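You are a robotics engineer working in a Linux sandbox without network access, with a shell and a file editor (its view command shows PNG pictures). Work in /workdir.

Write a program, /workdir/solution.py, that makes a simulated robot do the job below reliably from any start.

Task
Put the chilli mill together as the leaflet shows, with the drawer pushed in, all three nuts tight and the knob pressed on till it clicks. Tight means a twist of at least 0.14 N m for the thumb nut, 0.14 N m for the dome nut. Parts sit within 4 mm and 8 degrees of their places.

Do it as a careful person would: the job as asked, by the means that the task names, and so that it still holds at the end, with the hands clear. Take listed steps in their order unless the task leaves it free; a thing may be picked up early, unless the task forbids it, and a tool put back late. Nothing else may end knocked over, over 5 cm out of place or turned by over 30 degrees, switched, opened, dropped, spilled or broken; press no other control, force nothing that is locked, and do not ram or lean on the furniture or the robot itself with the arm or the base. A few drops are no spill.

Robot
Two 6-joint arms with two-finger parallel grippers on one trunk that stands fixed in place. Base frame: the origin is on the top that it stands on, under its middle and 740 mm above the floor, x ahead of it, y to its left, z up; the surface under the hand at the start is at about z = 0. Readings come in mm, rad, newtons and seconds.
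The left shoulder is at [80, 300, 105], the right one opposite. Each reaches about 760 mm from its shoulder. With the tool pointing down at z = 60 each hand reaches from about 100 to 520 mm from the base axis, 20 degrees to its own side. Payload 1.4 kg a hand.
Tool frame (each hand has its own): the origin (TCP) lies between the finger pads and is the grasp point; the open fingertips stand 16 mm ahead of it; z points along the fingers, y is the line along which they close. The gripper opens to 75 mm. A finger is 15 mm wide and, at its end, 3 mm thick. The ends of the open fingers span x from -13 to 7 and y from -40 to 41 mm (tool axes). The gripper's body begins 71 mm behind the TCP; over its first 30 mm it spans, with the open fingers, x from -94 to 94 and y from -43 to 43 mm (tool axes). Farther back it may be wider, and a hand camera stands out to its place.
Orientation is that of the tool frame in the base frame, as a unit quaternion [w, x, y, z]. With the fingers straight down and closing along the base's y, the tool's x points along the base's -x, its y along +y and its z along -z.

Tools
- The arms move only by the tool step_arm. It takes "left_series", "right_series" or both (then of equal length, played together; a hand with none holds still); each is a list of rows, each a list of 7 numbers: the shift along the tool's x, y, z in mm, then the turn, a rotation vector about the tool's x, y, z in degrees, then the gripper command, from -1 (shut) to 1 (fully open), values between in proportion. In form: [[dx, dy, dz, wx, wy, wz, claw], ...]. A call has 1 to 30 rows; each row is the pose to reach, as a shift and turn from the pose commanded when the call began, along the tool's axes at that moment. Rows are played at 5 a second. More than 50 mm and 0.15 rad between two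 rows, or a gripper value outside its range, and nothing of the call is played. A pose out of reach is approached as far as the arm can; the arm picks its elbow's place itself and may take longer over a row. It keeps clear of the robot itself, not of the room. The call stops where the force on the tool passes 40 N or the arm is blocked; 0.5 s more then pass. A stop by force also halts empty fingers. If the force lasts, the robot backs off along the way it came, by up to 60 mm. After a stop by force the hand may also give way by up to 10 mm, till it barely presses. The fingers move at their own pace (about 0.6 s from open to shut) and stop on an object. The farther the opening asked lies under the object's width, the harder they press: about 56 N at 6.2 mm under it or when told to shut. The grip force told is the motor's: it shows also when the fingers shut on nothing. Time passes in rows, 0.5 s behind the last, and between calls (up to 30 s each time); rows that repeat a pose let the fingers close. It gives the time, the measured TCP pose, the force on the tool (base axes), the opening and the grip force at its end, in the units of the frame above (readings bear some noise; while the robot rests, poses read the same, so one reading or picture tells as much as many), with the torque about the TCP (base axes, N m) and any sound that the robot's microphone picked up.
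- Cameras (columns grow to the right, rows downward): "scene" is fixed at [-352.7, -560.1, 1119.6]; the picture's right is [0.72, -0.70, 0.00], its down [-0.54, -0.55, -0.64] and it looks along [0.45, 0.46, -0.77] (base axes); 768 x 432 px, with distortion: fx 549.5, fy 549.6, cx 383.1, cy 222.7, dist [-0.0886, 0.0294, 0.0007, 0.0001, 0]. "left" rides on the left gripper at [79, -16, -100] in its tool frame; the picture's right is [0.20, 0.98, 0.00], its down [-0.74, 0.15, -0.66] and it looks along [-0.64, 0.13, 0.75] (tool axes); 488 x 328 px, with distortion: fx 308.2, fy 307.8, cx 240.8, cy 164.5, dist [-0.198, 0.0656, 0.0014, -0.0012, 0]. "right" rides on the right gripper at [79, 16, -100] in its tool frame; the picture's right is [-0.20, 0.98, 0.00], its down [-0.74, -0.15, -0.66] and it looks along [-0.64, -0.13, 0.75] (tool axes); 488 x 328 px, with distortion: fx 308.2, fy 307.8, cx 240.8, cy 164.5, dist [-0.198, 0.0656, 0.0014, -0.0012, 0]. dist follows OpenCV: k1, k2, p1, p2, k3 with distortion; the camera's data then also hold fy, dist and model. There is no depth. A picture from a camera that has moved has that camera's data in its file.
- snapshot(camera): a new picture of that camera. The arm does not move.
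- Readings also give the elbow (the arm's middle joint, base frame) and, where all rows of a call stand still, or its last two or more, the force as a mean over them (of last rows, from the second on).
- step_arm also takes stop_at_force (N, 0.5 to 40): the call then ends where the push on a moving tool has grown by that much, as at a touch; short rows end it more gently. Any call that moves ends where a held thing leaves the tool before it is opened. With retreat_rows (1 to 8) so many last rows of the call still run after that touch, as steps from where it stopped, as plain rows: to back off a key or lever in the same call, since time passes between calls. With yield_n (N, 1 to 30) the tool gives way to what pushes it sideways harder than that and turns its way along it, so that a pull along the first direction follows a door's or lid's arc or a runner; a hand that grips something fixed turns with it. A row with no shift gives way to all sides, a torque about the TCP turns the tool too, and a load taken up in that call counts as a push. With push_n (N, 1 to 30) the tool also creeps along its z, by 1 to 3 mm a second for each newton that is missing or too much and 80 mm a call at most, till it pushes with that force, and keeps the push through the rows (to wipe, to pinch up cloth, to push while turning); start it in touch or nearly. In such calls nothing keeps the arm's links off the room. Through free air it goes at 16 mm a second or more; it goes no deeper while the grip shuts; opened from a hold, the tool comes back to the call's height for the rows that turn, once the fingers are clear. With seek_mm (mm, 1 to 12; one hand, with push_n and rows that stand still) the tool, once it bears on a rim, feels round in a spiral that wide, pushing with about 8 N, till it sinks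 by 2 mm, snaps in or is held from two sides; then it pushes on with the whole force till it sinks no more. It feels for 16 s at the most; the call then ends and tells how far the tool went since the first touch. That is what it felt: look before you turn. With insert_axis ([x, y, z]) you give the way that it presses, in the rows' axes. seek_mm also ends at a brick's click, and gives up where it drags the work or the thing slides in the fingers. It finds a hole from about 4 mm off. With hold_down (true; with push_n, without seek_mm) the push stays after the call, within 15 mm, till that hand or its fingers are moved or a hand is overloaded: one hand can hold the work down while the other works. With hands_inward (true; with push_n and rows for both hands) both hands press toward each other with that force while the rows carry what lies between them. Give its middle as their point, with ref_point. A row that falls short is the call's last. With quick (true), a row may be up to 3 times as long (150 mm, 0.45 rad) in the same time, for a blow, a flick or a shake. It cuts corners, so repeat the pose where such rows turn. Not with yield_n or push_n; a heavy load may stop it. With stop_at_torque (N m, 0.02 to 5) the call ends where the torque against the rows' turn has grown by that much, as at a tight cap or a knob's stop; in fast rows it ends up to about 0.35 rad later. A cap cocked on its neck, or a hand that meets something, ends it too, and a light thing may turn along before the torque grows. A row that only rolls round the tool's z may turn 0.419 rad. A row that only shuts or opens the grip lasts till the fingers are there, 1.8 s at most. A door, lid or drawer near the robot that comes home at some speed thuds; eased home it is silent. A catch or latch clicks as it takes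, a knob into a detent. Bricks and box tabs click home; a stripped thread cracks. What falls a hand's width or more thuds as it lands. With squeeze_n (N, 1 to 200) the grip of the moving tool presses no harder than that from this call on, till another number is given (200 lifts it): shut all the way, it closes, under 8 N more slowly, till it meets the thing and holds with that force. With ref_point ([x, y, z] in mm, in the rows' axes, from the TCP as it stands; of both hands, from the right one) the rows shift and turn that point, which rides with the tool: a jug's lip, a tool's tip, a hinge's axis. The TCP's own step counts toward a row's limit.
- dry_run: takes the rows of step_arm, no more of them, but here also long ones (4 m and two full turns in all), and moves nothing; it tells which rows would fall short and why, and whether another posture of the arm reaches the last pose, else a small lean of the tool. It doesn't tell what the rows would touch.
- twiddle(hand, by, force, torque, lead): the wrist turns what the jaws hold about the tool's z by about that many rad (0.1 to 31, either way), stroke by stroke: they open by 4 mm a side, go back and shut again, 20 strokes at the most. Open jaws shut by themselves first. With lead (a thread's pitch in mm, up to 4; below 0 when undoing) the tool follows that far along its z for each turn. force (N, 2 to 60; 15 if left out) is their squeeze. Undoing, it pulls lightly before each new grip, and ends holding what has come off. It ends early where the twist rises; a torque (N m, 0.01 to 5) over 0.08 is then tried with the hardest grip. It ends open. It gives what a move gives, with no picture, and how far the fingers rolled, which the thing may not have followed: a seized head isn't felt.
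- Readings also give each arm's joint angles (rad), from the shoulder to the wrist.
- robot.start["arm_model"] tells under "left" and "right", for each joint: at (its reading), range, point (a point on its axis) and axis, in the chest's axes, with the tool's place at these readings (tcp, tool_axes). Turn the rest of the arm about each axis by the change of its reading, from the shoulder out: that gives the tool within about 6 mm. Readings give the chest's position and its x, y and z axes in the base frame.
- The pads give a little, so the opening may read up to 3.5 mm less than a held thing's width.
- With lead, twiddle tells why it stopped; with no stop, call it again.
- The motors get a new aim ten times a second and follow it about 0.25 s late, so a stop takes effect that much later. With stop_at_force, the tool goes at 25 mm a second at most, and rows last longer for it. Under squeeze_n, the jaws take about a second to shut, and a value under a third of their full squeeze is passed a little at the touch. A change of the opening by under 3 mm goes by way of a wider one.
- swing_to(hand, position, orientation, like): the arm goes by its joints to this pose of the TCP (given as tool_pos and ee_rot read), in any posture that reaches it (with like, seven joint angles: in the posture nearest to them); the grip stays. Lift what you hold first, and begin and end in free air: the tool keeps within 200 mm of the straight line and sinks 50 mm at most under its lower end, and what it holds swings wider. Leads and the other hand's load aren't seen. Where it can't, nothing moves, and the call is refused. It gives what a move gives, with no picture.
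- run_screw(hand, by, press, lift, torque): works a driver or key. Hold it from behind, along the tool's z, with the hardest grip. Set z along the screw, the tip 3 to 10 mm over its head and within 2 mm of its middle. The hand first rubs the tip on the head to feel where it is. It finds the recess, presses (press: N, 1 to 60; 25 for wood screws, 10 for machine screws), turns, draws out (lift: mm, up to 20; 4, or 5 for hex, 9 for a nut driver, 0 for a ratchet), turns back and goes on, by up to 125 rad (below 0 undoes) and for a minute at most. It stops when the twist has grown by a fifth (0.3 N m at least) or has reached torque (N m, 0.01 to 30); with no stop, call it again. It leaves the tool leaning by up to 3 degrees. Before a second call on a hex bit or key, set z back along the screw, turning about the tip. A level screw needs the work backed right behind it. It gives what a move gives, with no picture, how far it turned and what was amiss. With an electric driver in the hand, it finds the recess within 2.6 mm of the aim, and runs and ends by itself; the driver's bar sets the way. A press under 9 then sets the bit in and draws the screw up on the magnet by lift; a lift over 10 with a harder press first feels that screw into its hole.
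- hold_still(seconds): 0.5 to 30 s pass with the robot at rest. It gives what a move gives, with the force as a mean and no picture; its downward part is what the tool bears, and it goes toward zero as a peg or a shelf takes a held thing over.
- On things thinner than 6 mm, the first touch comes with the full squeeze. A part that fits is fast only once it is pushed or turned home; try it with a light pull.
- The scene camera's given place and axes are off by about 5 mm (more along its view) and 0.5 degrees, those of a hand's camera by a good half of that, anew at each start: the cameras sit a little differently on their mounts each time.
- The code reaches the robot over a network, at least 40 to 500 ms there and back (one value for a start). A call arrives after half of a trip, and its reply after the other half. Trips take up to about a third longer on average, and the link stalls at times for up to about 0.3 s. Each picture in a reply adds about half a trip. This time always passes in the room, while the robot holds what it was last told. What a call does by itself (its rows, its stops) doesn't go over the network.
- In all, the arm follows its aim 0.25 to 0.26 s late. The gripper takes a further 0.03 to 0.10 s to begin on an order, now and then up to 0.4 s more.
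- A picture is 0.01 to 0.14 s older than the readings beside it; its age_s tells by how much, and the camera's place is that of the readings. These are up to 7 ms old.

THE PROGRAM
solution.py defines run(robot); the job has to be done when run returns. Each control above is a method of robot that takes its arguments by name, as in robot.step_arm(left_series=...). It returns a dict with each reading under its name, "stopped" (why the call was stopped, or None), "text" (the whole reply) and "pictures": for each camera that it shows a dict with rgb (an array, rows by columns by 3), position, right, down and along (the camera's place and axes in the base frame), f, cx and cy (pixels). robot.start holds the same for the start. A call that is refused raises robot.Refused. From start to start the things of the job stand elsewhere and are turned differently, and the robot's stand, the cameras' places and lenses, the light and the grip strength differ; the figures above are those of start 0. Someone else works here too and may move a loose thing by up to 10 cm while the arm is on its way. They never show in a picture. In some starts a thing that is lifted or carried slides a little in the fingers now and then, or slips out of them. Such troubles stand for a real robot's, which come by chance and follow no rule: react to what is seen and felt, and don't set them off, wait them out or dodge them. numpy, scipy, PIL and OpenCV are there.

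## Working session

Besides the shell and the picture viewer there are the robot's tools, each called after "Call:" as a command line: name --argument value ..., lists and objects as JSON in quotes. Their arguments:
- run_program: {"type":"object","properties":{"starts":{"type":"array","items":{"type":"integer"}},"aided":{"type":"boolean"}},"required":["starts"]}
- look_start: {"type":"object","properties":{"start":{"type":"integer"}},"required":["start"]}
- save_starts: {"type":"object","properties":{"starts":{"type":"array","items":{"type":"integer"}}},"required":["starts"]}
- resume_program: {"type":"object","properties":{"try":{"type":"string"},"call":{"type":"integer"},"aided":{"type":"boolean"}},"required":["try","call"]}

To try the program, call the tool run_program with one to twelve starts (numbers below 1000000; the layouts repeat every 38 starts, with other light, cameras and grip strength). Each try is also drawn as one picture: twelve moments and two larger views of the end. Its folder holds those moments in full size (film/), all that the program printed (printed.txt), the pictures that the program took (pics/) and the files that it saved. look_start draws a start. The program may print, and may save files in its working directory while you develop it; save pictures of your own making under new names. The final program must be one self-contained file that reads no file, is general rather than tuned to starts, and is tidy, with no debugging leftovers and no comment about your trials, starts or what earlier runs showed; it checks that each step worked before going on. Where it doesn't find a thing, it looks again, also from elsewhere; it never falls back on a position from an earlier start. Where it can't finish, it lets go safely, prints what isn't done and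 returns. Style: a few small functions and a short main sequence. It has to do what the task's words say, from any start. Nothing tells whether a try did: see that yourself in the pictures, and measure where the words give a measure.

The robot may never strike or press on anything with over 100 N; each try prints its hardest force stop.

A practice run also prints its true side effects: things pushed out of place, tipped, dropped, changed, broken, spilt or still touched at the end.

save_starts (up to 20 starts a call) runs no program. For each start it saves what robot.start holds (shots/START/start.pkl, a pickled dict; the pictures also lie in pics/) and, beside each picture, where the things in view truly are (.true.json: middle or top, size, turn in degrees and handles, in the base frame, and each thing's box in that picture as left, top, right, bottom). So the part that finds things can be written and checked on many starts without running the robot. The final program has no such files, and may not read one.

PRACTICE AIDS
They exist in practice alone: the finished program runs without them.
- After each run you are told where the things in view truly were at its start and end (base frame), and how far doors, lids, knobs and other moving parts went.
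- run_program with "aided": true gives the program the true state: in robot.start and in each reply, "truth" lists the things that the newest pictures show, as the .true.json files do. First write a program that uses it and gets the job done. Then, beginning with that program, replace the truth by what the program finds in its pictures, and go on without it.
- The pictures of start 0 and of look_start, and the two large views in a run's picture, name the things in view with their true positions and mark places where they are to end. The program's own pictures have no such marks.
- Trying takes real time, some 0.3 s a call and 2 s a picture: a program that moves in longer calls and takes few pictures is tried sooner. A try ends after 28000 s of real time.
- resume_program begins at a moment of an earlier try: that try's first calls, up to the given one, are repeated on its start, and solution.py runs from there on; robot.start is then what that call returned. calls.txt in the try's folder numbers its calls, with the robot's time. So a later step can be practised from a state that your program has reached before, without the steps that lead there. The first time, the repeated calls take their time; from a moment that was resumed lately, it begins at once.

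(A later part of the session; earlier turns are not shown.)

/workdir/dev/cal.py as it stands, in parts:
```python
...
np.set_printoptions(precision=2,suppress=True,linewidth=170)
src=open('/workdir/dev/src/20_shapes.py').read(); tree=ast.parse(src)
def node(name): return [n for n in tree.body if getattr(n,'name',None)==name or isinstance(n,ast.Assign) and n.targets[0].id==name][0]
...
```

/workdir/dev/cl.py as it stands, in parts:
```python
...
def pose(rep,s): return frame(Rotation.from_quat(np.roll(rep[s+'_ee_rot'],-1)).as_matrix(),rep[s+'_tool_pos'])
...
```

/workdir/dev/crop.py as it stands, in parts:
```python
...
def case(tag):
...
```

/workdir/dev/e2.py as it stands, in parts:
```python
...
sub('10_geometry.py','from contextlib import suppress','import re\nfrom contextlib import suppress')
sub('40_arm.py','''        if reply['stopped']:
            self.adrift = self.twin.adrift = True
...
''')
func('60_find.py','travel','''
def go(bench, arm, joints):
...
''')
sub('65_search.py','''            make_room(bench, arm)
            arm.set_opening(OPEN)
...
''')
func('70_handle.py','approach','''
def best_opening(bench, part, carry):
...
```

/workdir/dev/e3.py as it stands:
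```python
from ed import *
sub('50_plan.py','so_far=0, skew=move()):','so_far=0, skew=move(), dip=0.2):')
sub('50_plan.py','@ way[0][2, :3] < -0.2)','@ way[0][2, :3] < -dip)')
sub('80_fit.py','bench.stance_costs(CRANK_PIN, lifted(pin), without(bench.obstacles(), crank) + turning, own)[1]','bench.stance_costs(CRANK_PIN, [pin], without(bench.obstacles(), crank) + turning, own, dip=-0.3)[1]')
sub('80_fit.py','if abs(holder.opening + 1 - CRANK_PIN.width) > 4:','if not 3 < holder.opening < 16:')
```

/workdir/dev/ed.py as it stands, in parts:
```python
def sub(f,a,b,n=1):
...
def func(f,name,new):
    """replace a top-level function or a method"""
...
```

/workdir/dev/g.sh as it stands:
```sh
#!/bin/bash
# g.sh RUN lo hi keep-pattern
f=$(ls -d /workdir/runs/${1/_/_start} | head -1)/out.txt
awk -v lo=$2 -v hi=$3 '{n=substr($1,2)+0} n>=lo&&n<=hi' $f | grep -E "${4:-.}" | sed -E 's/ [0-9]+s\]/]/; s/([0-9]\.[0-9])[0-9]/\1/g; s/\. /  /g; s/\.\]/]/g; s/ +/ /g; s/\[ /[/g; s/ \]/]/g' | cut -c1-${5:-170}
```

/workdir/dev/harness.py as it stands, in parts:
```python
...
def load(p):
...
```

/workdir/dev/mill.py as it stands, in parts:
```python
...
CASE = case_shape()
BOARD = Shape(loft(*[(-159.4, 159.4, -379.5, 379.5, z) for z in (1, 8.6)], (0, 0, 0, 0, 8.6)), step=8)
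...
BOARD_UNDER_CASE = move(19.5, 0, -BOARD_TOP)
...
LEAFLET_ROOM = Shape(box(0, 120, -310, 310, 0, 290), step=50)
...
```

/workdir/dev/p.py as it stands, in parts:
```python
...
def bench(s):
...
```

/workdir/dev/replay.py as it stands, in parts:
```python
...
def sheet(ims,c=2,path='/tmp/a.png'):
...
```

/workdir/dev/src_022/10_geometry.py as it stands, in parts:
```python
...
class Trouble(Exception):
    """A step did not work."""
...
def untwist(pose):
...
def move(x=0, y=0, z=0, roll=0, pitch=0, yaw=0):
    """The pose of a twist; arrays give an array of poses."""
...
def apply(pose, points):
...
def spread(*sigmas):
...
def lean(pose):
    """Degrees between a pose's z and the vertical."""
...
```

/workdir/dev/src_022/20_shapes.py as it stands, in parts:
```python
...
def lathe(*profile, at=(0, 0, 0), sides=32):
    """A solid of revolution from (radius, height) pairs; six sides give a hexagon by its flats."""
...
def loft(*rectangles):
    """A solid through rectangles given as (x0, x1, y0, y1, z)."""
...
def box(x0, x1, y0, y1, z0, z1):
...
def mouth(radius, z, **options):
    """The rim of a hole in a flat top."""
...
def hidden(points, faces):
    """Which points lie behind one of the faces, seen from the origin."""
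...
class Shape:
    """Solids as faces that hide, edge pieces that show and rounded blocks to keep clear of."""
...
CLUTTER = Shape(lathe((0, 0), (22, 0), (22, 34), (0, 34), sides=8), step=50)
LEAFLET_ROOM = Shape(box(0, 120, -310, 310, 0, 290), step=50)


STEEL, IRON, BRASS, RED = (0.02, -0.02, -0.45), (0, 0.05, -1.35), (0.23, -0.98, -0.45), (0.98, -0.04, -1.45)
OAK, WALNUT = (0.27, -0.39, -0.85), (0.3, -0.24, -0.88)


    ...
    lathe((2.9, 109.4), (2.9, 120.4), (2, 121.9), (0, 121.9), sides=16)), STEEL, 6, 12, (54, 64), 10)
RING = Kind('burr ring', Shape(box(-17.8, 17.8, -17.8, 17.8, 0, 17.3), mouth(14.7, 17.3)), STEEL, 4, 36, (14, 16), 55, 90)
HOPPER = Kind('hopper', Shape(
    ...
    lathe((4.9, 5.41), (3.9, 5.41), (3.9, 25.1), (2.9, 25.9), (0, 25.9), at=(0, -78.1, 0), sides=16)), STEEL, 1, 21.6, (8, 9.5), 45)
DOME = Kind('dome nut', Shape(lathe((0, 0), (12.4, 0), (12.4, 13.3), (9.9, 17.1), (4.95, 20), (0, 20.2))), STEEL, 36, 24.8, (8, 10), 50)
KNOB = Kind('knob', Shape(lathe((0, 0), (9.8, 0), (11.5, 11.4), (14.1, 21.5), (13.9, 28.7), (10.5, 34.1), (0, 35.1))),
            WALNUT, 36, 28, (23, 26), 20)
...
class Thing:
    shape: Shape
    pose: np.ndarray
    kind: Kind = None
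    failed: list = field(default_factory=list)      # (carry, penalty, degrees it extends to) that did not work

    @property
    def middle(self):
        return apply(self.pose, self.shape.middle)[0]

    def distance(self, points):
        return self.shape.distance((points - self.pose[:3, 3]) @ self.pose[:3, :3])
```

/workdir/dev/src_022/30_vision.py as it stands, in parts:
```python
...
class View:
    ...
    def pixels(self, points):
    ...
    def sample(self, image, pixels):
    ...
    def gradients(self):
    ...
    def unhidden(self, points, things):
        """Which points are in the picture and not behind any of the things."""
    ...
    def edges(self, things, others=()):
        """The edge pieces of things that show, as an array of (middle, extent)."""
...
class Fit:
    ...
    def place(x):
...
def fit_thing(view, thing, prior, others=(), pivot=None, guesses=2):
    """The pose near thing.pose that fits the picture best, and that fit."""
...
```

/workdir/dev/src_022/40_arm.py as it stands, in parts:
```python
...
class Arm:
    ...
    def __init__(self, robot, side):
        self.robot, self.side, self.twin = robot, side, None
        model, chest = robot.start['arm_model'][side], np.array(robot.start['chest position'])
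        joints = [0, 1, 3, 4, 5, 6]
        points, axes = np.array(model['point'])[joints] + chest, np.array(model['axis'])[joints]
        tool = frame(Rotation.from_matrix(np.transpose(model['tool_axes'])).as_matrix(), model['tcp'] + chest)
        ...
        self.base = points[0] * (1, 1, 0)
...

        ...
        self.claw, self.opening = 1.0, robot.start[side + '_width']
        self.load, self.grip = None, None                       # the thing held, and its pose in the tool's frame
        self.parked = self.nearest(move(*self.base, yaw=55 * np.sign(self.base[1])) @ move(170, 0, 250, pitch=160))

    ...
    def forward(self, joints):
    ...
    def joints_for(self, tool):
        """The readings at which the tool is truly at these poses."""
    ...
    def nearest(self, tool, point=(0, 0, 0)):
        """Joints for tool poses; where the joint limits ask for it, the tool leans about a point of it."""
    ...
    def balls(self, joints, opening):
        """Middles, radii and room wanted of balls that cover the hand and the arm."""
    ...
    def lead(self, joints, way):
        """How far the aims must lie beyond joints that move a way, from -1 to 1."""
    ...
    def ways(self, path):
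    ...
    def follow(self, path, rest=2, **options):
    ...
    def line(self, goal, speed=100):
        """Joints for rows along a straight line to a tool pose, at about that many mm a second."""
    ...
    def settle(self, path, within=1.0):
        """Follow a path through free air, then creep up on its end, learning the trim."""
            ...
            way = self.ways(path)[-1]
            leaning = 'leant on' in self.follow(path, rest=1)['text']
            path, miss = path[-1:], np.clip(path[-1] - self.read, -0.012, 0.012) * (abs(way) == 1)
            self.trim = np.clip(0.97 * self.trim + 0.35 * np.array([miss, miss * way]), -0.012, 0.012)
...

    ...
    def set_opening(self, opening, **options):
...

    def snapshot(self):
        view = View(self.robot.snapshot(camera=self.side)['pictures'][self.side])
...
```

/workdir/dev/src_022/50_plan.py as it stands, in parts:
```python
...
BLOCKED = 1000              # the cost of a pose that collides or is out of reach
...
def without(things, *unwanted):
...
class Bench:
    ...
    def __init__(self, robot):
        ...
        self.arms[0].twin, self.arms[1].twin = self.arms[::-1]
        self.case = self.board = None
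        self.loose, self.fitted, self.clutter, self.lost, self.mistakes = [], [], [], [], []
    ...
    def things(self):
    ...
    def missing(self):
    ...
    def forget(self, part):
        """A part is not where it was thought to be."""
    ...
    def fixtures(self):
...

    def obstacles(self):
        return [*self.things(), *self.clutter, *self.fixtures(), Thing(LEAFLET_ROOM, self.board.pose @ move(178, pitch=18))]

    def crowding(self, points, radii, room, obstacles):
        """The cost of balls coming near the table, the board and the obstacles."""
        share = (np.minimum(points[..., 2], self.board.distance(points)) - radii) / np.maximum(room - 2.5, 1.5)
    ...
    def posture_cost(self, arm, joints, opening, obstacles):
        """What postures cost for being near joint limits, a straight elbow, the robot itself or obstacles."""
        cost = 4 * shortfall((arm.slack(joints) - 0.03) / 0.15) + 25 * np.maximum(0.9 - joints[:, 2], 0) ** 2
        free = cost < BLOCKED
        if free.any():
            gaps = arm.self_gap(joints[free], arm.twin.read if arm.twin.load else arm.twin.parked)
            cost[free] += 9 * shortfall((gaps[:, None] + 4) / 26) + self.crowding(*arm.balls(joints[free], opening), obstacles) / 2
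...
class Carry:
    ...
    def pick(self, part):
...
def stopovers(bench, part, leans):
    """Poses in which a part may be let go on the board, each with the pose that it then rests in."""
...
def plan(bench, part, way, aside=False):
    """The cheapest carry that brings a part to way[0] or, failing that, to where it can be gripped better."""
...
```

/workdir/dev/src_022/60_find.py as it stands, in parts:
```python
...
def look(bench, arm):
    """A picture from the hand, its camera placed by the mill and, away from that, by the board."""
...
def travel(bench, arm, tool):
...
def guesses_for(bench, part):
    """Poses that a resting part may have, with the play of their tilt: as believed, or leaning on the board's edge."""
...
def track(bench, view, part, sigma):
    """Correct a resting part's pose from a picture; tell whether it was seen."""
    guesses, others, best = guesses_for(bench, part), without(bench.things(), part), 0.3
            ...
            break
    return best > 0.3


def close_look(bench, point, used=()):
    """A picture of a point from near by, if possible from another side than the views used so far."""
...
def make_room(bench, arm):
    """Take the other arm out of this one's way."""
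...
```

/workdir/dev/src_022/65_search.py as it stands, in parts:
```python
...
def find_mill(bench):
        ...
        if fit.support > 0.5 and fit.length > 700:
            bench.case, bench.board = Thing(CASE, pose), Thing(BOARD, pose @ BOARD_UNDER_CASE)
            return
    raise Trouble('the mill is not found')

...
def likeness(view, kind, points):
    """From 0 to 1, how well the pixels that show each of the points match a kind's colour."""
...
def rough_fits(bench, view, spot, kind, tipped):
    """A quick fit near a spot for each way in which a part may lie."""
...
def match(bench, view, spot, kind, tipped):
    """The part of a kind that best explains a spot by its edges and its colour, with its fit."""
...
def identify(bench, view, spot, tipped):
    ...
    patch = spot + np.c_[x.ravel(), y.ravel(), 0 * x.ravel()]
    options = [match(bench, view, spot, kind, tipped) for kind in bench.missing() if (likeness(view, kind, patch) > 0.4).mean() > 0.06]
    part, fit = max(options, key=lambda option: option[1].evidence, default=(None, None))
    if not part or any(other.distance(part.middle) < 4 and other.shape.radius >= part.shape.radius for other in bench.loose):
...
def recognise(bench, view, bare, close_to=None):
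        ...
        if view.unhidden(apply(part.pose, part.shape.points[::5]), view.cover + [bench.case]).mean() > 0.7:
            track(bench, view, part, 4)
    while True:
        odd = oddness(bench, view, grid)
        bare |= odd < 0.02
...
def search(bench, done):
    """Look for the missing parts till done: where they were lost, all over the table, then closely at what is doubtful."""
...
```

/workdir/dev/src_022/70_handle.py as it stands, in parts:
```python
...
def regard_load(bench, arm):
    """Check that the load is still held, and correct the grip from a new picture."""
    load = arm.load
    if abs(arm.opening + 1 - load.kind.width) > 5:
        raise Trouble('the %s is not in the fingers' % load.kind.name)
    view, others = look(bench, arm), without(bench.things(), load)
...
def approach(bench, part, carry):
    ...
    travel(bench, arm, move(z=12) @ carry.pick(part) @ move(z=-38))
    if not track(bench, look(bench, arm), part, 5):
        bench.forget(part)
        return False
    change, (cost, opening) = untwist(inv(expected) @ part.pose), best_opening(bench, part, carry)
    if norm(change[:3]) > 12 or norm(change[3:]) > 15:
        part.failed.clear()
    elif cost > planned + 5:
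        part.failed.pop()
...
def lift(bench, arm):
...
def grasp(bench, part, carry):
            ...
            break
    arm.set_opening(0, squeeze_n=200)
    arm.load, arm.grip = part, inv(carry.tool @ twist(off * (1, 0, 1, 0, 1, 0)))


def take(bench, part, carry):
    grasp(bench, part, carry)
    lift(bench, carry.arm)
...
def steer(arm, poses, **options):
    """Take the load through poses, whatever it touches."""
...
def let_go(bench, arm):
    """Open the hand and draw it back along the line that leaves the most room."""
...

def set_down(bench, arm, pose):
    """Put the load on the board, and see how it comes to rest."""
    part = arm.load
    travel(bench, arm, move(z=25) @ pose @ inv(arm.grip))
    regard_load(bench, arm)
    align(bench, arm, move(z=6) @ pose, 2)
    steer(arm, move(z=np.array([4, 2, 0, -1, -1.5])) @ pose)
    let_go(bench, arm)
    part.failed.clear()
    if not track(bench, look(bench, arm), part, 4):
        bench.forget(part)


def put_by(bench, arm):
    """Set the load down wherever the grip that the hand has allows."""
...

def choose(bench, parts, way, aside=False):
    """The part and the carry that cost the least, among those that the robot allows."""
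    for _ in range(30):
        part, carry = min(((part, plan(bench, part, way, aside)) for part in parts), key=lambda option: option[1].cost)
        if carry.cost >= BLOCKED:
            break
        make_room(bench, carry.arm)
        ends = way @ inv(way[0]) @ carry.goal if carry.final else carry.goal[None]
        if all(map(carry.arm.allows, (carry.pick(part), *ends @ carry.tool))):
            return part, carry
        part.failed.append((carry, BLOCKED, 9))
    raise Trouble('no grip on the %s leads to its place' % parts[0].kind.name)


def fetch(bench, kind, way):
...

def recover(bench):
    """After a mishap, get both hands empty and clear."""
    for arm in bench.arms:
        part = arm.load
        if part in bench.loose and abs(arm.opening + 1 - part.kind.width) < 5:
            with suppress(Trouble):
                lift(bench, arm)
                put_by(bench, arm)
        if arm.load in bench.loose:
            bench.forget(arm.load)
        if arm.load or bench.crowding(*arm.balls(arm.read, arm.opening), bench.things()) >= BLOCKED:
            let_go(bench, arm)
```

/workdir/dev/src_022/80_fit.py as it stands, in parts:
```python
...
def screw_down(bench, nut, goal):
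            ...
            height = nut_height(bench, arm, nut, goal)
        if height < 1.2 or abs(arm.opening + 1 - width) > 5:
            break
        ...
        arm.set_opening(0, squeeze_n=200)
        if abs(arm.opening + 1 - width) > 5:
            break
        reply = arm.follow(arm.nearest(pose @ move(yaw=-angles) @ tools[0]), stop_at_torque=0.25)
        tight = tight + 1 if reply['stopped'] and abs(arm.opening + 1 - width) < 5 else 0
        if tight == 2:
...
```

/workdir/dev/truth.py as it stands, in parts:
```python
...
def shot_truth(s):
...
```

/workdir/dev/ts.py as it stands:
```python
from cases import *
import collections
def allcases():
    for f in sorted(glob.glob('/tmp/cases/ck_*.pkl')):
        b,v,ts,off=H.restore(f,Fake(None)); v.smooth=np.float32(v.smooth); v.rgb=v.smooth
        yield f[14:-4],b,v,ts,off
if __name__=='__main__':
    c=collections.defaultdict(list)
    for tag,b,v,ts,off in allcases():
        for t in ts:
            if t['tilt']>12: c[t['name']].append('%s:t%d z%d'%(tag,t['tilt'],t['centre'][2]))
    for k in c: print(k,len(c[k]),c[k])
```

```bash
cd /workdir/dev; for r in 113 77 107; do echo == $r; grep -n TROUBLE ../runs/022_start$r/out.txt | head -5; done; ./g.sh 022_113 340 400 'TROUB|STOP|load|plan|approach|let go|text|STEP|settle' 190 | head -50
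```

```text
== 113
484:[476 932s] TROUBLE the right arm does not get to its place
599:[617 1188s] TROUBLE the left arm does not get to its place
== 77
359:[259 510s] TROUBLE the thumb nut is not in the fingers
373:[276 534s] TROUBLE the right arm does not get to its place
== 107
367:[315 571s] TROUBLE the thumb nut is not in the fingers
393:[333 614s] TROUBLE the thumb nut is not in the fingers
765:[629 1098s] TROUBLE the dome nut has slid in the fingers
814:[665 1200s] TROUBLE no grip on the dome nut leads to its place
820:[665 1200s] TROUBLE no grip on the dome nut leads to its place
[341] settle 1 miss [0.1 -0.5 0.1] slack 0.7
[343] STOP step_arm stopped in row 3 (left hand): the torque grew by the amount asked; the commanded pose is now the measured one
[343] text: stopped in row 3 (left hand): the torque grew by the amount asked; the commanded pose is now the measured one
[346] let go [309.1 283.8 184.3]
[347] STEP 5 thumb nut
[347] plan ['thumb nut'] -> left 0.1 tilt 15 az -60
[348] text: left hand would fall short: row 4, 5, 6, 7, 8 (row 4: joint 6 at its end (1 is at the shoulder); short by 36.0 mm and 2.24 rad; another posture of the arm reaches the last pose)
[349] text: every row is in reach
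[350] text: every row is in reach
[351] text: every row is in reach
[355] approach ['thumb nut'] -> True
[359] settle 4 miss [0.1 -0.4 -0.1] slack 0.2
[363] load thumb nut [-147.3 -144.8 22.7 -1.1 -16.6 1.4] spindle[314 210 137] y-149 t0 nut[315 276 102] y56 t0 nut[165 66 38] y-32 t17 nut[466 154 20] y2 t0
[365] load thumb nut [-0.1 -66.7 121.9 -0.1 -0.9 118.8] spindle[314 210 137] y-149 t0 nut[315 276 102] y56 t0 nut[315 143 140] y87 t1 nut[466 154 20] y2 t0
[368] settle 3 miss [0.0 0.5 -0.1] slack 0.4
[369] load thumb nut [-0.3 -65.0 101.8 0.6 -0.3 120.4] spindle[314 210 137] y-149 t0 nut[315 276 102] y56 t0 nut[315 144 120] y88 t1 nut[466 154 20] y2 t0
[372] load thumb nut [0.0 -65.5 90.4 0.0 -0.2 119.7] spindle[314 210 137] y-149 t0 nut[315 276 102] y56 t0 nut[315 144 109] y88 t0 nut[466 154 20] y2 t0
[374] let go [311.0 152.2 158.5]
[386] settle 6 miss [-0.2 -0.4 -1.4] slack 0.5
[400] STOP step_arm stopped in row 16 (right hand): the held thing left the tool; the commanded pose is now the measured one
[400] text: stopped in row 16 (right hand): the held thing left the tool; the commanded pose is now the measured one
```

```bash
cd /workdir/dev; ./g.sh 022_113 462 482 'TROUB|STOP|load|plan|approach|let go|text|STEP|settle' 190 | head -20; python cl.py 022_113:468:478 022_113:608:619;  ./g.sh 022_113 600 620 'TROUB|STOP|load|plan|approach|let go|text|STEP|settle' 190 | head -20
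```

```text
[464] settle 2 miss [-0.8 0.4 -0.0] slack 0.5
[476] TROUBLE the right arm does not get to its place
[476] STEP inspect
[481] STEP 5 thumb nut
022_113
468 r 2 at [309.2 142.7 118.2] off [-0.4 -2.3 -3.9] [0 2 7 4 2 3] F [ 0.  -0.6  0.1] w 35.2 slack 0.83 
469 r 21 at [317.1 138.9 121.2] off [-3.6  0.7  5.8] [ 11 -24  15 -11  20  16] F [-4.8 -3.5 -2.2] w 35.2 slack 0.54 
471 r 2 at [315.5 137.6 117.5] off [ -3.2   1.6 -16.7] [10 35 -4  6 13 16] F [3.5 2.6 0.6] w 35.2 slack 0.56 
472 r 2 at [317.5 137.5 119.3] off [-6.9  1.9  5.9] [ 11 -31  34 -24  -5  -4] F [-3.7 -2.4 -0.6] w 35.2 slack 0.55 
473 r 2 at [319.9 136.5 123. ] off [-2.2  0.3  2.2] [  8 -21  25 -17  14 -12] F [-2.6 -2.3 -1.2] w 35.2 slack 0.54 
474 r 2 at [317.3 138.2 122.5] off [ 0.6 -0.2 16.3] [ -1 -24 -19  15   2   8] F [ 0.6 -0.5  1.2] w 35.2 slack 0.54 
475 r 2 at [318.7 135.4 119. ] off [-3.3  1.5  4.3] [  6  -1 -15  19  -5 -15] F [0.4 0.2 1.2] w 35.2 slack 0.54 
476 r 2 at [319.4 139.5 125.6] off [ -2.9  -3.6 -12.1] [  0  14  13  15   1 -10] F [-1.5 -1.8 -1.2] w 35.2 slack 0.55 
477 l 0 at [154.8 437.2 248.5] off [-1.8 -2.  -4.6] [ 1 -1 16  5 -3 -6] F [-0.1 -0.7 -2.6] w 38.3 slack 0.05 
478 l 2 at [155.3 437.  248.7] off [-1.9 -3.4 -5.7] [-3  1 17 11 -3 -8] F [-0.3  0.2 -1.7] w 75.1 slack 0.05 
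022_113
608 l 2 at [170.1 531.6  29.2] off [-18.9  -3.3   2.6] [ 24 -22   0  47 -60 -29] F [-5.7 -3.   4.8] w 59.5 slack 0.76 
609 l 2 at [170.3 531.4  29.2] off [-19.2  -2.7   1.9] [ 24 -24   5  46 -61   8] F [-6.3 -1.3  4.3] w 59.6 slack 0.76 
610 l 2 at [170.1 531.8  29.3] off [-17.5  -6.8   1.1] [ 14 -24   7  47 -61 -29] F [-5.  -2.7  4.4] w 59.3 slack 0.76 
612 l 2 at [170.6 531.9  29.4] off [-21.4  -8.8  -1.5] [ 25 -18  11  55 -60 -31] F [-5.8 -3.6  4.7] w 59.6 slack 0.75 
613 l 2 at [170.3 531.6  29.8] off [-18.5  -1.   -1.4] [ 23  15 -21  55 -65 -27] F [-5.8  2.7  4.4] w 59.8 slack 0.75 
614 l 2 at [169.9 531.8  29.6] off [-13.3   0.5   2.5] [  5   2 -22  51 -66   1] F [-2.1  1.   5.7] w 59.7 slack 0.75 
615 l 2 at [170.  531.7  29.3] off [-15.3   2.    5.9] [ 16 -11 -24  50 -66 -32] F [-5.2 -1.5  7.2] w 59.7 slack 0.75 
616 l 2 at [169.9 531.8  29.3] off [-14.1   1.7   5.7] [ 11  -8 -26  51 -66 -29] F [-4.9 -1.1  8.5] w 59.4 slack 0.75 
617 l 2 at [169.9 531.6  29.3] off [-14.8   3.    5.5] [ 15  -5 -27  51 -66 -14] F [-5.2 -0.2  9.6] w 59.8 slack 0.75 
[603] settle 6 miss [-2.9 -2.4 -0.0] slack 0.7
[610] settle 6 miss [-4.5 -1.2 -0.1] slack 0.7
[617] TROUBLE the left arm does not get to its place
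[617] STEP inspect
[617] STEP 7 spacer ring
[617] plan ['spacer ring'] -> left 0.1 tilt 22 az -30
[618] text: every row is in reach
[619] text: every row is in reach
[620] text: every row is in reach
```

```bash
cd /workdir/dev; ./g.sh 022_77 245 280 'TROUB|STOP|load|plan|approach|let go|STEP|settle|fit th' 190 | head -30; python cl.py 022_77:269:277;  ./g.sh 022_107 300 335 'TROUB|STOP|load|plan|approach|let go|STEP|settle' 190 | head -30
```

```text
[252] fit thumb nut s75 l242 [0.6 -0.7 -1.2 -0.0 -0.0 1.4] at [389.4 57.5 8.6] lean 0.1 yaw 0.7
[252] approach ['thumb nut'] -> True
[254] settle 2 miss [0.8 0.5 0.5] slack 0.8
[255] fit thumb nut s6 l316 [3.7 0.4 5.7 -0.0 -0.0 0] at [393.2 57.9 15.0] lean 0.1 yaw 0.7
[255] fit thumb nut s12 l314 [9.0 8.2 2.5 -0.0 -0.0 0.1] at [398.4 65.8 11.8] lean 0.0 yaw 0.8
[256] settle 1 miss [1.2 -0.7 0.2] slack 0.8
[257] fit thumb nut s7 l318 [3.6 0.2 5.8 0 -0.0 -0] at [393.1 57.7 15.1] lean 0.1 yaw 0.7
[257] fit thumb nut s12 l312 [8.9 5.6 2.7 -0.0 -0.0 0.2] at [398.4 63.1 12.0] lean 0.0 yaw 0.9
[259] TROUBLE the thumb nut is not in the fingers
[261] let go [368.4 80.3 87.2]
[261] STEP inspect
[261] STEP 4 thumb nut
[261] plan ['thumb nut'] -> right 0.8 tilt 22 az 61
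[269] fit thumb nut s76 l248 [0.1 0.7 1.9 -0.3 0.1 -0.4] at [306.0 -374.9 7.6] lean 54.9 yaw -87.4
[270] approach ['thumb nut'] -> True
[276] TROUBLE the right arm does not get to its place
[276] STEP inspect
[276] STEP 4 thumb nut
[276] plan ['thumb nut'] -> right 1.0 tilt 45 az 1
022_77
270 r 2 at [ 305.3 -406.9   66.4] off [ 0.1 -0.3 -1.3] [-3  8 -1  0 -4 -3] F [ 0.1 -0.5  0.2] w 50.6 slack 0.17 
271 r 5 at [ 303.4 -386.6   30.3] off [-2.1 -7.3 12. ] [-16 -22 -32  50  19 -13] F [-0.5 -4.3  5. ] w 50.6 slack 0.34 
272 r 2 at [ 303.2 -384.3   29.5] off [-0.3 -8.2 14.5] [-18 -30 -35  54  19  17] F [-0.2 -2.9  6.5] w 50.6 slack 0.34 
273 r 2 at [ 303.2 -382.8   29.4] off [ 0.9 -9.4 16.5] [-21 -37 -37  54  14   8] F [ 0.2 -6.2  9. ] w 50.4 slack 0.34 
274 r 2 at [ 302.4 -382.4   29.2] off [ 6.5 -6.7 21.3] [-23 -41 -38  54 -30   8] F [ 0.3 -4.7 11.4] w 50.4 slack 0.34 
275 r 2 at [ 302.4 -382.3   29.1] off [ 7.2 -7.6 22.3] [-25 -45 -38  54 -31  11] F [ 0.7 -5.6 11.9] w 50.4 slack 0.34 
276 r 2 at [ 302.3 -382.    29. ] off [ 7.7 -8.  22.9] [-27 -48 -39  53 -33  11] F [-0.7 -7.  13.1] w 50.4 slack 0.34 
[306] approach ['thumb nut'] -> True
[312] settle 6 miss [-1.5 -0.9 0.4] slack 0.4
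[315] TROUBLE the thumb nut is not in the fingers
[317] let go [194.4 -366.2 67.6]
[317] STEP inspect
[317] STEP 5 thumb nut
[320] plan ['thumb nut'] -> right 13.6 tilt 8 az 10
[325] approach ['thumb nut'] -> False
[325] plan ['thumb nut'] -> right 14.6 tilt 0 az 40
[329] approach ['thumb nut'] -> True
[330] settle 1 miss [-0.3 -0.8 0.6] slack 0.4
[333] TROUBLE the thumb nut is not in the fingers
[335] let go [191.2 -358.1 70.8]
[335] STEP inspect
[335] STEP 5 thumb nut
```

```bash
cd /workdir/dev; cat > r2.py <<'E'
from crop import *
def rounded(hx,hy,r,z):
    a=np.radians(np.arange(0,91,22.5)); out=[]
    for k,(sx,sy) in enumerate(((1,1),(-1,1),(-1,-1),(1,-1))):
        out+=[(sx*(hx-r)+r*np.cos(t+k*np.pi/2),sy*(hy-r)+r*np.sin(t+k*np.pi/2),z) for t in a]
    return out
D=Shape(np.array([rounded(52,90,10,0),rounded(62.5,100,16,12),rounded(60,97.5,14,12),rounded(50,88,8,2)]),step=3)
ims=[]
for tag in ('022_107_617','022_107_665','022_77_269','022_77_40'):
    b,v,ts,off=case(tag); t=Thing(D,b.board.pose@move(-65,-510))
    im=cv2.resize((255*(v.smooth[...,::-1].clip(0)/255)**.7).astype(np.uint8),None,fx=1.6,fy=1.6,interpolation=cv2.INTER_CUBIC)
    for q in v.pixels(v.edges([t])[:,0]): cv2.circle(im,tuple(np.int32(np.round((q+.5)*1.6-.5)).tolist()),1,(0,255,0),-1)
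    ims.append(im[::-1,::-1])
sheet(ims,2)
E
python r2.py
```

```text
(no output)
```

View /tmp/a.png

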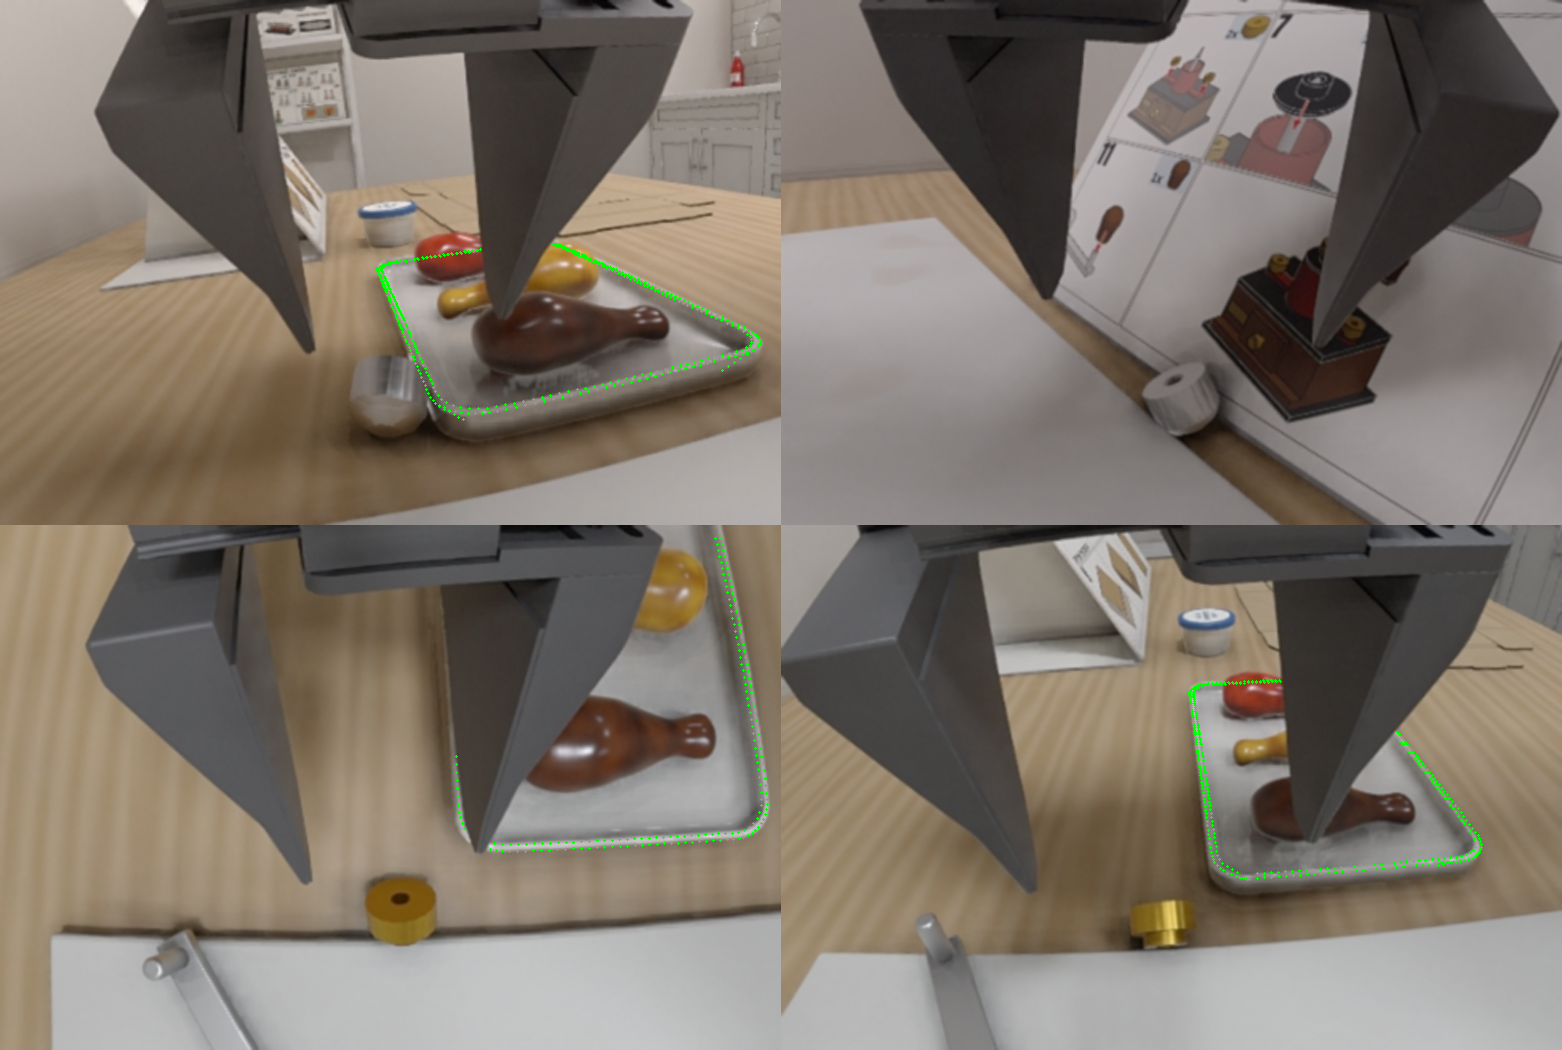

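```bash
cd /workdir/dev; python - <<'E'
from truth import *
o=[]
for s in range(38):
    T={t['name']:t for t in shot_truth(s)}
    if 'leaflet' in T: o.append((*(np.array(T['leaflet']['centre'])-T['white prep board']['centre'])[:2],T['leaflet']['yaw']))
o=np.array(o); print(len(o),o.min(0),o.max(0))
E
cat > /tmp/e.py <<'E'
import sys; sys.path.insert(0,'/workdir/dev')
from ed import *
f='20_shapes.py'
sub(f,"LEAFLET_ROOM = Shape(box(0, 120, -310, 310, 0, 290), step=50)\n",
"""LEAFLET_ROOM = Shape(box(0, 120, -310, 310, 0, 290), step=50)
DISH = Shape(loft((-61, 61, -98.5, 98.5, 0), (-62.5, 62.5, -100, 100, 12), (-58, 58, -95.5, 95.5, 12.1),
                  (-56, 56, -93.5, 93.5, 3), (0, 0, 0, 0, 3)), step=6)
DISH_FOOD = Shape(box(-44, 44, -84, 84, 0, 34), step=50)
LEAFLET_BY_BOARD, DISH_BY_BOARD = move(186, pitch=22), move(-65, -510)
""")
sub(f,"box(-17.8, 17.8, -17.8, 17.8, 0, 17.3), mouth(14.7, 17.3))","box(-17.8, 17.8, -17.8, 17.8, 0, 17.3), mouth(14.7, 17.3), mouth(16, 0) * (1, -1, -1))")
sub(f,"lathe((0, 0), (12.4, 0), (12.4, 13.3),","lathe((3.2, 4), (3.2, 0), (12.4, 0), (12.4, 13.3),")
sub(f,"lathe((0, 0), (9.8, 0), (11.5, 11.4),","lathe((4.2, 4), (4.2, 0), (9.8, 0), (11.5, 11.4),")
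sub(f,"that did not work\n","that did not work\n    vetted: bool = False                            # its pose agrees with pictures from two sides\n")
E
python /tmp/e.py; sed -n '/^RING/,+2p' src/20_shapes.py
```

```text
21 [ 129. -890.  -91.] [285.  82. -88.]
RING = Kind('burr ring', Shape(box(-17.8, 17.8, -17.8, 17.8, 0, 17.3), mouth(14.7, 17.3), mouth(16, 0) * (1, -1, -1)), STEEL, 4, 36, (14, 16), 55, 90)
HOPPER = Kind('hopper', Shape(
    lathe((0, 0), (29.3, 0), (29.3, 58.1), (26.8, 58.1), (25.6, 25), (0, 25)), box(-8.8, 8.8, -61, 61, 0, 4.69),
```

```bash
cd /workdir/dev; cat > /tmp/e.py <<'E'
import sys; sys.path.insert(0,'/workdir/dev')
from ed import *
f='65_search.py'
func(f,'oddness','''
def explained(bench, view, things, width):
    """A mask of the lines on which the edges of the board, the dish, the hand and the given things show."""
    mask = np.zeros(view.smooth.shape[:2], np.uint8)
    for middle, extent in view.edges([bench.board, bench.dish, *view.cover, *things]):
        cv2.polylines(mask, [np.int32(view.pixels(middle + np.outer((-0.6, 0.6), extent)).round())], False, 1, width)
    return mask


def ignore_known(bench, view):
    """Keep the edges of fixed things from passing for those of a loose part."""
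    view.grain = view.grain * (1 - explained(bench, view, [bench.case, *bench.fitted], 3))[..., None]


def oddness(bench, view, grid):
    """From 0 to 1, how full of unexplained edges a picture is at points of the grid; NaN where they are hidden."""
    contrast = np.sqrt(sum(view.gradients[:2]))
    edgy = np.clip(contrast - 0.7 - 2 * np.median(contrast), 0, 1) * (1 - explained(bench, view, bench.things(), 7))
    points = grid.reshape(-1, 3)
    seen = view.unhidden(points, bench.obstacles() + view.cover + view.near) & (norm(points - view.pose[:3, 3], axis=1) < 620)
    seen = cv2.erode(np.float32(seen.reshape(grid.shape[:2])), np.ones((3, 3)))
    odd = view.sample(cv2.GaussianBlur(edgy, (0, 0), 1.5), view.pixels(grid))
    share = cv2.GaussianBlur(seen, (0, 0), 2.2)
    return np.where(share > 0.6, cv2.GaussianBlur(odd * seen, (0, 0), 2.2), np.nan)
''')
func(f,'match','''
def temper(bench, view, part, fit):
    """Lower a fit's support if edges of one direction are missing, the colour is wrong or the part would have tipped."""
    points = apply(part.pose, part.shape.points[::3])
    seen = view.unhidden(points, bench.things() + view.cover + view.near)
    fit.support = min(fit.support, fit.weakest + 0.2)
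    fit.support *= min(1, 0.5 + 1.7 * likeness(view, part.kind, points[seen]).mean()) if seen.any() else 0
    fit.support -= 0.03 * (lean(part.pose) > 20)
    fit.share = seen.mean()
    return fit


def matches(bench, view, spot, kind, tipped):
    """Parts of a kind that may explain a spot by their edges and their colour, each with its fit."""
    options = sorted(rough_fits(bench, view, spot, kind, tipped), key=lambda option: -option[1].evidence)
    upright, others = ([option for option in options if (lean(option[0].pose) < 20) == wanted] for wanted in (True, False))
    for part, fit in upright[:3] + others[:4]:
        if fit.support > 0.24:
            part.pose, fit = max((fit_thing(view, Thing(kind.shape, guess, kind), spread(4, 4, 3, 5, 5, 5), bench.things(), guesses=1)
                                  for guess, _ in guesses_for(bench, part)), key=lambda option: option[1].support)
        yield part, temper(bench, view, part, fit)
''')
sub(f,"""    options = [match(bench, view, spot, kind, tipped) for kind in bench.missing() if (likeness(view, kind, patch) > 0.4).mean() > 0.06]
""","""    kinds = [kind for kind in bench.missing() if (likeness(view, kind, patch) > 0.4).mean() > 0.06]
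    options = [option for kind in kinds for option in matches(bench, view, spot, kind, tipped)]
""")
sub(f,"""            track(bench, view, part, 4)
    while True:""","""            track(bench, view, part, 4)
    ignore_known(bench, view)
    while True:""")
func(f,'locate','''
def likeliest(bench, views, part):
    """The way to lie, near a part's pose, that two pictures agree on best; and its support in them."""
    def fits(option):
        found = []
        for view, play in zip([*views, *views], (3, 3, 1.5, 1.5)):
            option.pose, fit = fit_thing(view, option, spread(*[play] * 6), bench.things(), guesses=1)
            found.append(temper(bench, view, option, fit))
        return option, found[2:]

    options = [option for view in views for option, fit in matches(bench, view, part.middle, part.kind, True) if fit.support > 0.25]
    option, found = max(map(fits, [Thing(part.shape, part.pose, part.kind), *options]),
                        key=lambda both: sum(fit.evidence for fit in both[1]))
    return option.pose, sum(fit.support * fit.length for fit in found) / (sum(fit.length for fit in found) + 20)


def scrutinise(bench, part):
    """Settle from two sides how a part lies, or forget it if it is not there."""
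    views = [close_look(bench, part.middle)]
    views.append(close_look(bench, part.middle, views))
    for view in views:
        ignore_known(bench, view)
    bench.loose.remove(part)
    pose, support = likeliest(bench, views, part)
    bench.loose.append(part)
    if support > max(0.4 - 0.02 * bench.vain_searches, 0.32):
        part.pose, part.vetted = pose, True
    else:
        bench.forget(part)


def locate(bench, kind):
    """The loose parts of a kind, looked for anew if none is known. Those that have tipped or were lost are checked."""
    def known():
        return [part for part in bench.loose if part.kind is kind]

    for _ in range(4):
        if not known():
            search(bench, known)
        if not known():
            break
        for part in known():
            if not part.vetted and (lean(part.pose) > 20 or any(lost.kind is kind for lost in bench.mistakes)):
                scrutinise(bench, part)
        if known():
            return known()
    raise Trouble('the %s is not found' % kind.name)

''')
sub(f,"""            bench.case, bench.board = Thing(CASE, pose), Thing(BOARD, pose @ BOARD_UNDER_CASE)
""","""            bench.case, bench.board = Thing(CASE, pose), Thing(BOARD, pose @ BOARD_UNDER_CASE)
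            bench.dish = Thing(DISH, bench.board.pose @ DISH_BY_BOARD)
""")
f='50_plan.py'
sub(f,"self.case = self.board = None","self.case = self.board = self.dish = None")
func(f,'obstacles','''
    def obstacles(self):
        around = [self.dish, Thing(DISH_FOOD, self.dish.pose), Thing(LEAFLET_ROOM, self.board.pose @ LEAFLET_BY_BOARD)]
        return [*self.things(), *self.clutter, *self.fixtures(), *around]
''')
sub(f,"""        free = cost < BLOCKED
        if free.any():
            gaps =""","""        cost += arm.refusal_cost(joints)
        free = cost < BLOCKED
        if free.any():
            gaps =""")
f='40_arm.py'
func(f,'allows','''
    def refusal_cost(self, joints):
        """What postures cost for being near one that the robot was found to stop short of."""
        return np.max([0 * joints[..., 0], *((15 + 8 * short) * (abs(joints - barred).max(-1) < 0.07) for barred, short in self.refusals)], 0)

    def allows(self, tool):
        """Ask the robot whether it lets the tool come down to a pose, unless its answer is already counted in."""
        above, there = self.nearest(np.array([move(z=120) @ tool, tool]))
        if self.refusal_cost(there):
            return True
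        path = np.r_[np.linspace(self.read, above, 5)[1:], np.linspace(above, there, 5)[1:]]
        rows = untwist(inv(self.forward(self.aim)) @ self.forward(path + self.lead(path, self.ways(path))))
        text = self.robot.dry_run(**{self.side + '_series': np.c_[rows, np.zeros(8)].tolist()})['text']
        refusal = re.search(r'short by ([\\d.]+) mm.*no clear posture', text)
        if refusal:
            self.refusals.append((there, float(refusal[1])))
        return not refusal
''')
sub(f,"        self.load, self.grip = None, None ","        self.refusals = []                                      # (joints, mm that the robot stops short of them)\n        self.load, self.grip = None, None ")
sub(f,"""            leaning = 'leant on' in self.follow(path, rest=1)['text']
""","""            reply = self.follow(path, rest=1)
            leaning = reply['stopped'] or 'leant on' in reply['text']
""")
f='60_find.py'
sub(f,'''"""Correct a resting part's pose from a picture; tell whether it was seen."""''','''"""Correct a resting part's pose from a picture; tell how well it shows, 0 if it does not."""''')
sub(f,"    return best > 0.3\n","    return best * (best > 0.3)\n")
f='70_handle.py'
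sub(f,"""    if not track(bench, look(bench, arm), part, 5):
        bench.forget(part)
        return False
""","""    support = track(bench, look(bench, arm), part, 5)
    if not support:
        bench.forget(part)
        return False
    if support < 0.52 and not part.vetted:
        part.failed.pop()
        scrutinise(bench, part)
        return False
""")
sub(f,"""    if norm(change[:3]) > 12 or norm(change[3:]) > 15:
        part.failed.clear()
""","""    if norm(change[:3]) > 12 or norm(change[3:]) > 15:
        part.failed, part.vetted = [], False
""")
func(f,'set_down','''
def set_down(bench, arm, pose):
    """Put the load on the board, and see how it comes to rest."""
    part = arm.load
    travel(bench, arm, move(z=25) @ pose @ inv(arm.grip))
    regard_load(bench, arm)
    arm.settle(arm.line(move(z=6) @ pose @ inv(arm.grip), 60), 1.5)
    regard_load(bench, arm)
    steer(arm, move(z=np.array([4, 2, 0, -1, -1.5])) @ pose)
    let_go(bench, arm)
    part.failed, part.vetted = [], False
    if not track(bench, look(bench, arm), part, 4):
        bench.forget(part)
''')
func(f,'put_by','''
def put_by(bench, arm, choice):
    """Set the load down where the grip that the hand has allows; each further choice is a worse place."""
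    part = arm.load
    held = np.reshape([held for held, _ in stopovers(bench, part, (0, 0.8 * part.kind.tipping, 90))], (-1, 4, 4))
    drops = np.repeat((0, 7, 15), len(held))
    poses = move(z=drops) @ np.tile(held, (3, 1, 1))
    costs = bench.posture_cost(arm, arm.joints_for(poses @ inv(arm.grip)), arm.opening + 15, without(bench.obstacles(), part))
    costs += drops + lean(poses) / 3 + norm((poses - part.pose)[:, :3, 3], axis=1) / 100
    for _ in range(choice):
        costs[norm((poses - poses[np.argmin(costs)])[:, :3, 3], axis=1) < 50] += BLOCKED
    set_down(bench, arm, poses[np.argmin(costs)])
''')
func(f,'choose','''
def choose(bench, parts, way, aside=False):
    """The part and the carry that cost the least, among those that the robot allows."""
    for _ in range(30):
        part, carry = min(((part, plan(bench, part, way, aside)) for part in parts), key=lambda option: option[1].cost)
        if carry.cost >= BLOCKED:
            break
        make_room(bench, carry.arm)
        ends = way @ inv(way[0]) @ carry.goal if carry.final else carry.goal[None]
        if all(map(carry.arm.allows, (carry.pick(part), *ends @ carry.tool))):
            return part, carry
    bench.forget(part)
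    raise Trouble('no grip on the %s leads to its place' % part.kind.name)
''')
func(f,'recover','''
def recover(bench):
    """After a mishap, get both hands empty and clear."""
    for arm in bench.arms:
        for choice in range(3):
            if arm.load in bench.loose and arm.holds(arm.load.kind):
                with suppress(Trouble):
                    lift(bench, arm)
                    put_by(bench, arm, choice)
        if arm.load in bench.loose:
            bench.forget(arm.load)
        if arm.load or bench.crowding(*arm.balls(arm.read, arm.opening), bench.things()) >= BLOCKED:
            let_go(bench, arm)
''')
sub(f,"    if abs(arm.opening + 1 - load.kind.width) > 5:\n","    if not arm.holds(load.kind):\n")
sub(f,"""    arm.set_opening(0, squeeze_n=200)
    arm.load, arm.grip = part,""","""    arm.set_opening(0, squeeze_n=200)
    if not arm.holds(part.kind):
        let_go(bench, arm)
        part.vetted = False
        raise Trouble('the fingers do not close on the %s' % part.kind.name)
    arm.load, arm.grip = part,""")
f='40_arm.py'
sub(f,"    def snapshot(self):","""    def holds(self, kind):
        return abs(self.opening + 1 - kind.width) < 5

    def snapshot(self):""")
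f='80_fit.py'
sub(f,"if height < 1.2 or abs(arm.opening + 1 - width) > 5:","if height < 1.2 or not arm.holds(nut.kind):")
sub(f,"        if abs(arm.opening + 1 - width) > 5:\n            break\n        reply","        if not arm.holds(nut.kind):\n            break\n        reply")
sub(f,"reply['stopped'] and abs(arm.opening + 1 - width) < 5 else","reply['stopped'] and arm.holds(nut.kind) else")
E
python /tmp/e.py; python build.py; python lint.py; grep -h "would fall short" ../runs/02*_start*/out.txt | grep -v "another posture" | sed -E 's/^\[[0-9]+ [0-9]+s\] +//; s/[-0-9.]+/N/g' | cut -c1-230 | sort | uniq -c | sort -rn | head
```

```text
undefined set()
unused ['run', 'run']
2060 lines; longest 152
     13 text: left hand would fall short: row N (row N: the arm would meet the robot's body; short by N mm and N rad; no clear posture reaches the last pose from here; it does with the tool turned by [N, N, N] rad about the base axes)
     10 text: left hand would fall short: row N, N, N, N, N, N, N, N (row N: the arm would meet the robot's body; short by N mm and N rad; no clear posture reaches the last pose from here; it does with the tool turned by [N, N, N] rad abo
      5 text: right hand would fall short: row N, N (row N: the arm would meet the robot's body; short by N mm and N rad; no clear posture reaches the last pose from here; it does with the tool turned by [N, N, N] rad about the base axes)
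      5 text: right hand would fall short: row N (row N: the arm would meet the robot's body; short by N mm and N rad; no clear posture reaches the last pose from here; it does with the tool turned by [N, N, N] rad about the base axes)
      5 text: left hand would fall short: row N, N, N, N, N, N, N, N (row N: the arm would meet the robot's body; short by N mm and N rad; no clear posture reaches the last pose from here)
      3 text: left hand would fall short: row N, N, N, N, N, N, N (row N: the arm would meet the robot's body; short by N mm and N rad; no clear posture reaches the last pose from here; it does with the tool turned by [N, N, N] rad about 
      2 text: right hand would fall short: row N, N, N, N, N, N, N, N (row N: joint N at its end (N is at the shoulder); short by N mm and N rad; no clear posture reaches the last pose from here; it does with the tool turned by [N, N, N] 
      2 text: left hand would fall short: row N, N, N, N, N, N (row N: the arm would meet the robot's body; short by N mm and N rad; no clear posture reaches the last pose from here; it does with the tool turned by [N, N, N] rad about the
      1 text: right hand would fall short: row N, N, N, N, N (row N: the arm would meet the other arm; short by N mm and N rad; no clear posture reaches the last pose from here; it does with the tool turned by [N, N, N] rad about the base
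      1 text: right hand would fall short: row N, N, N (row N: joint N at its end (N is at the shoulder); short by N mm and N rad; no clear posture reaches the last pose from here; it does with the tool turned by [N, N, N] rad about the b
```

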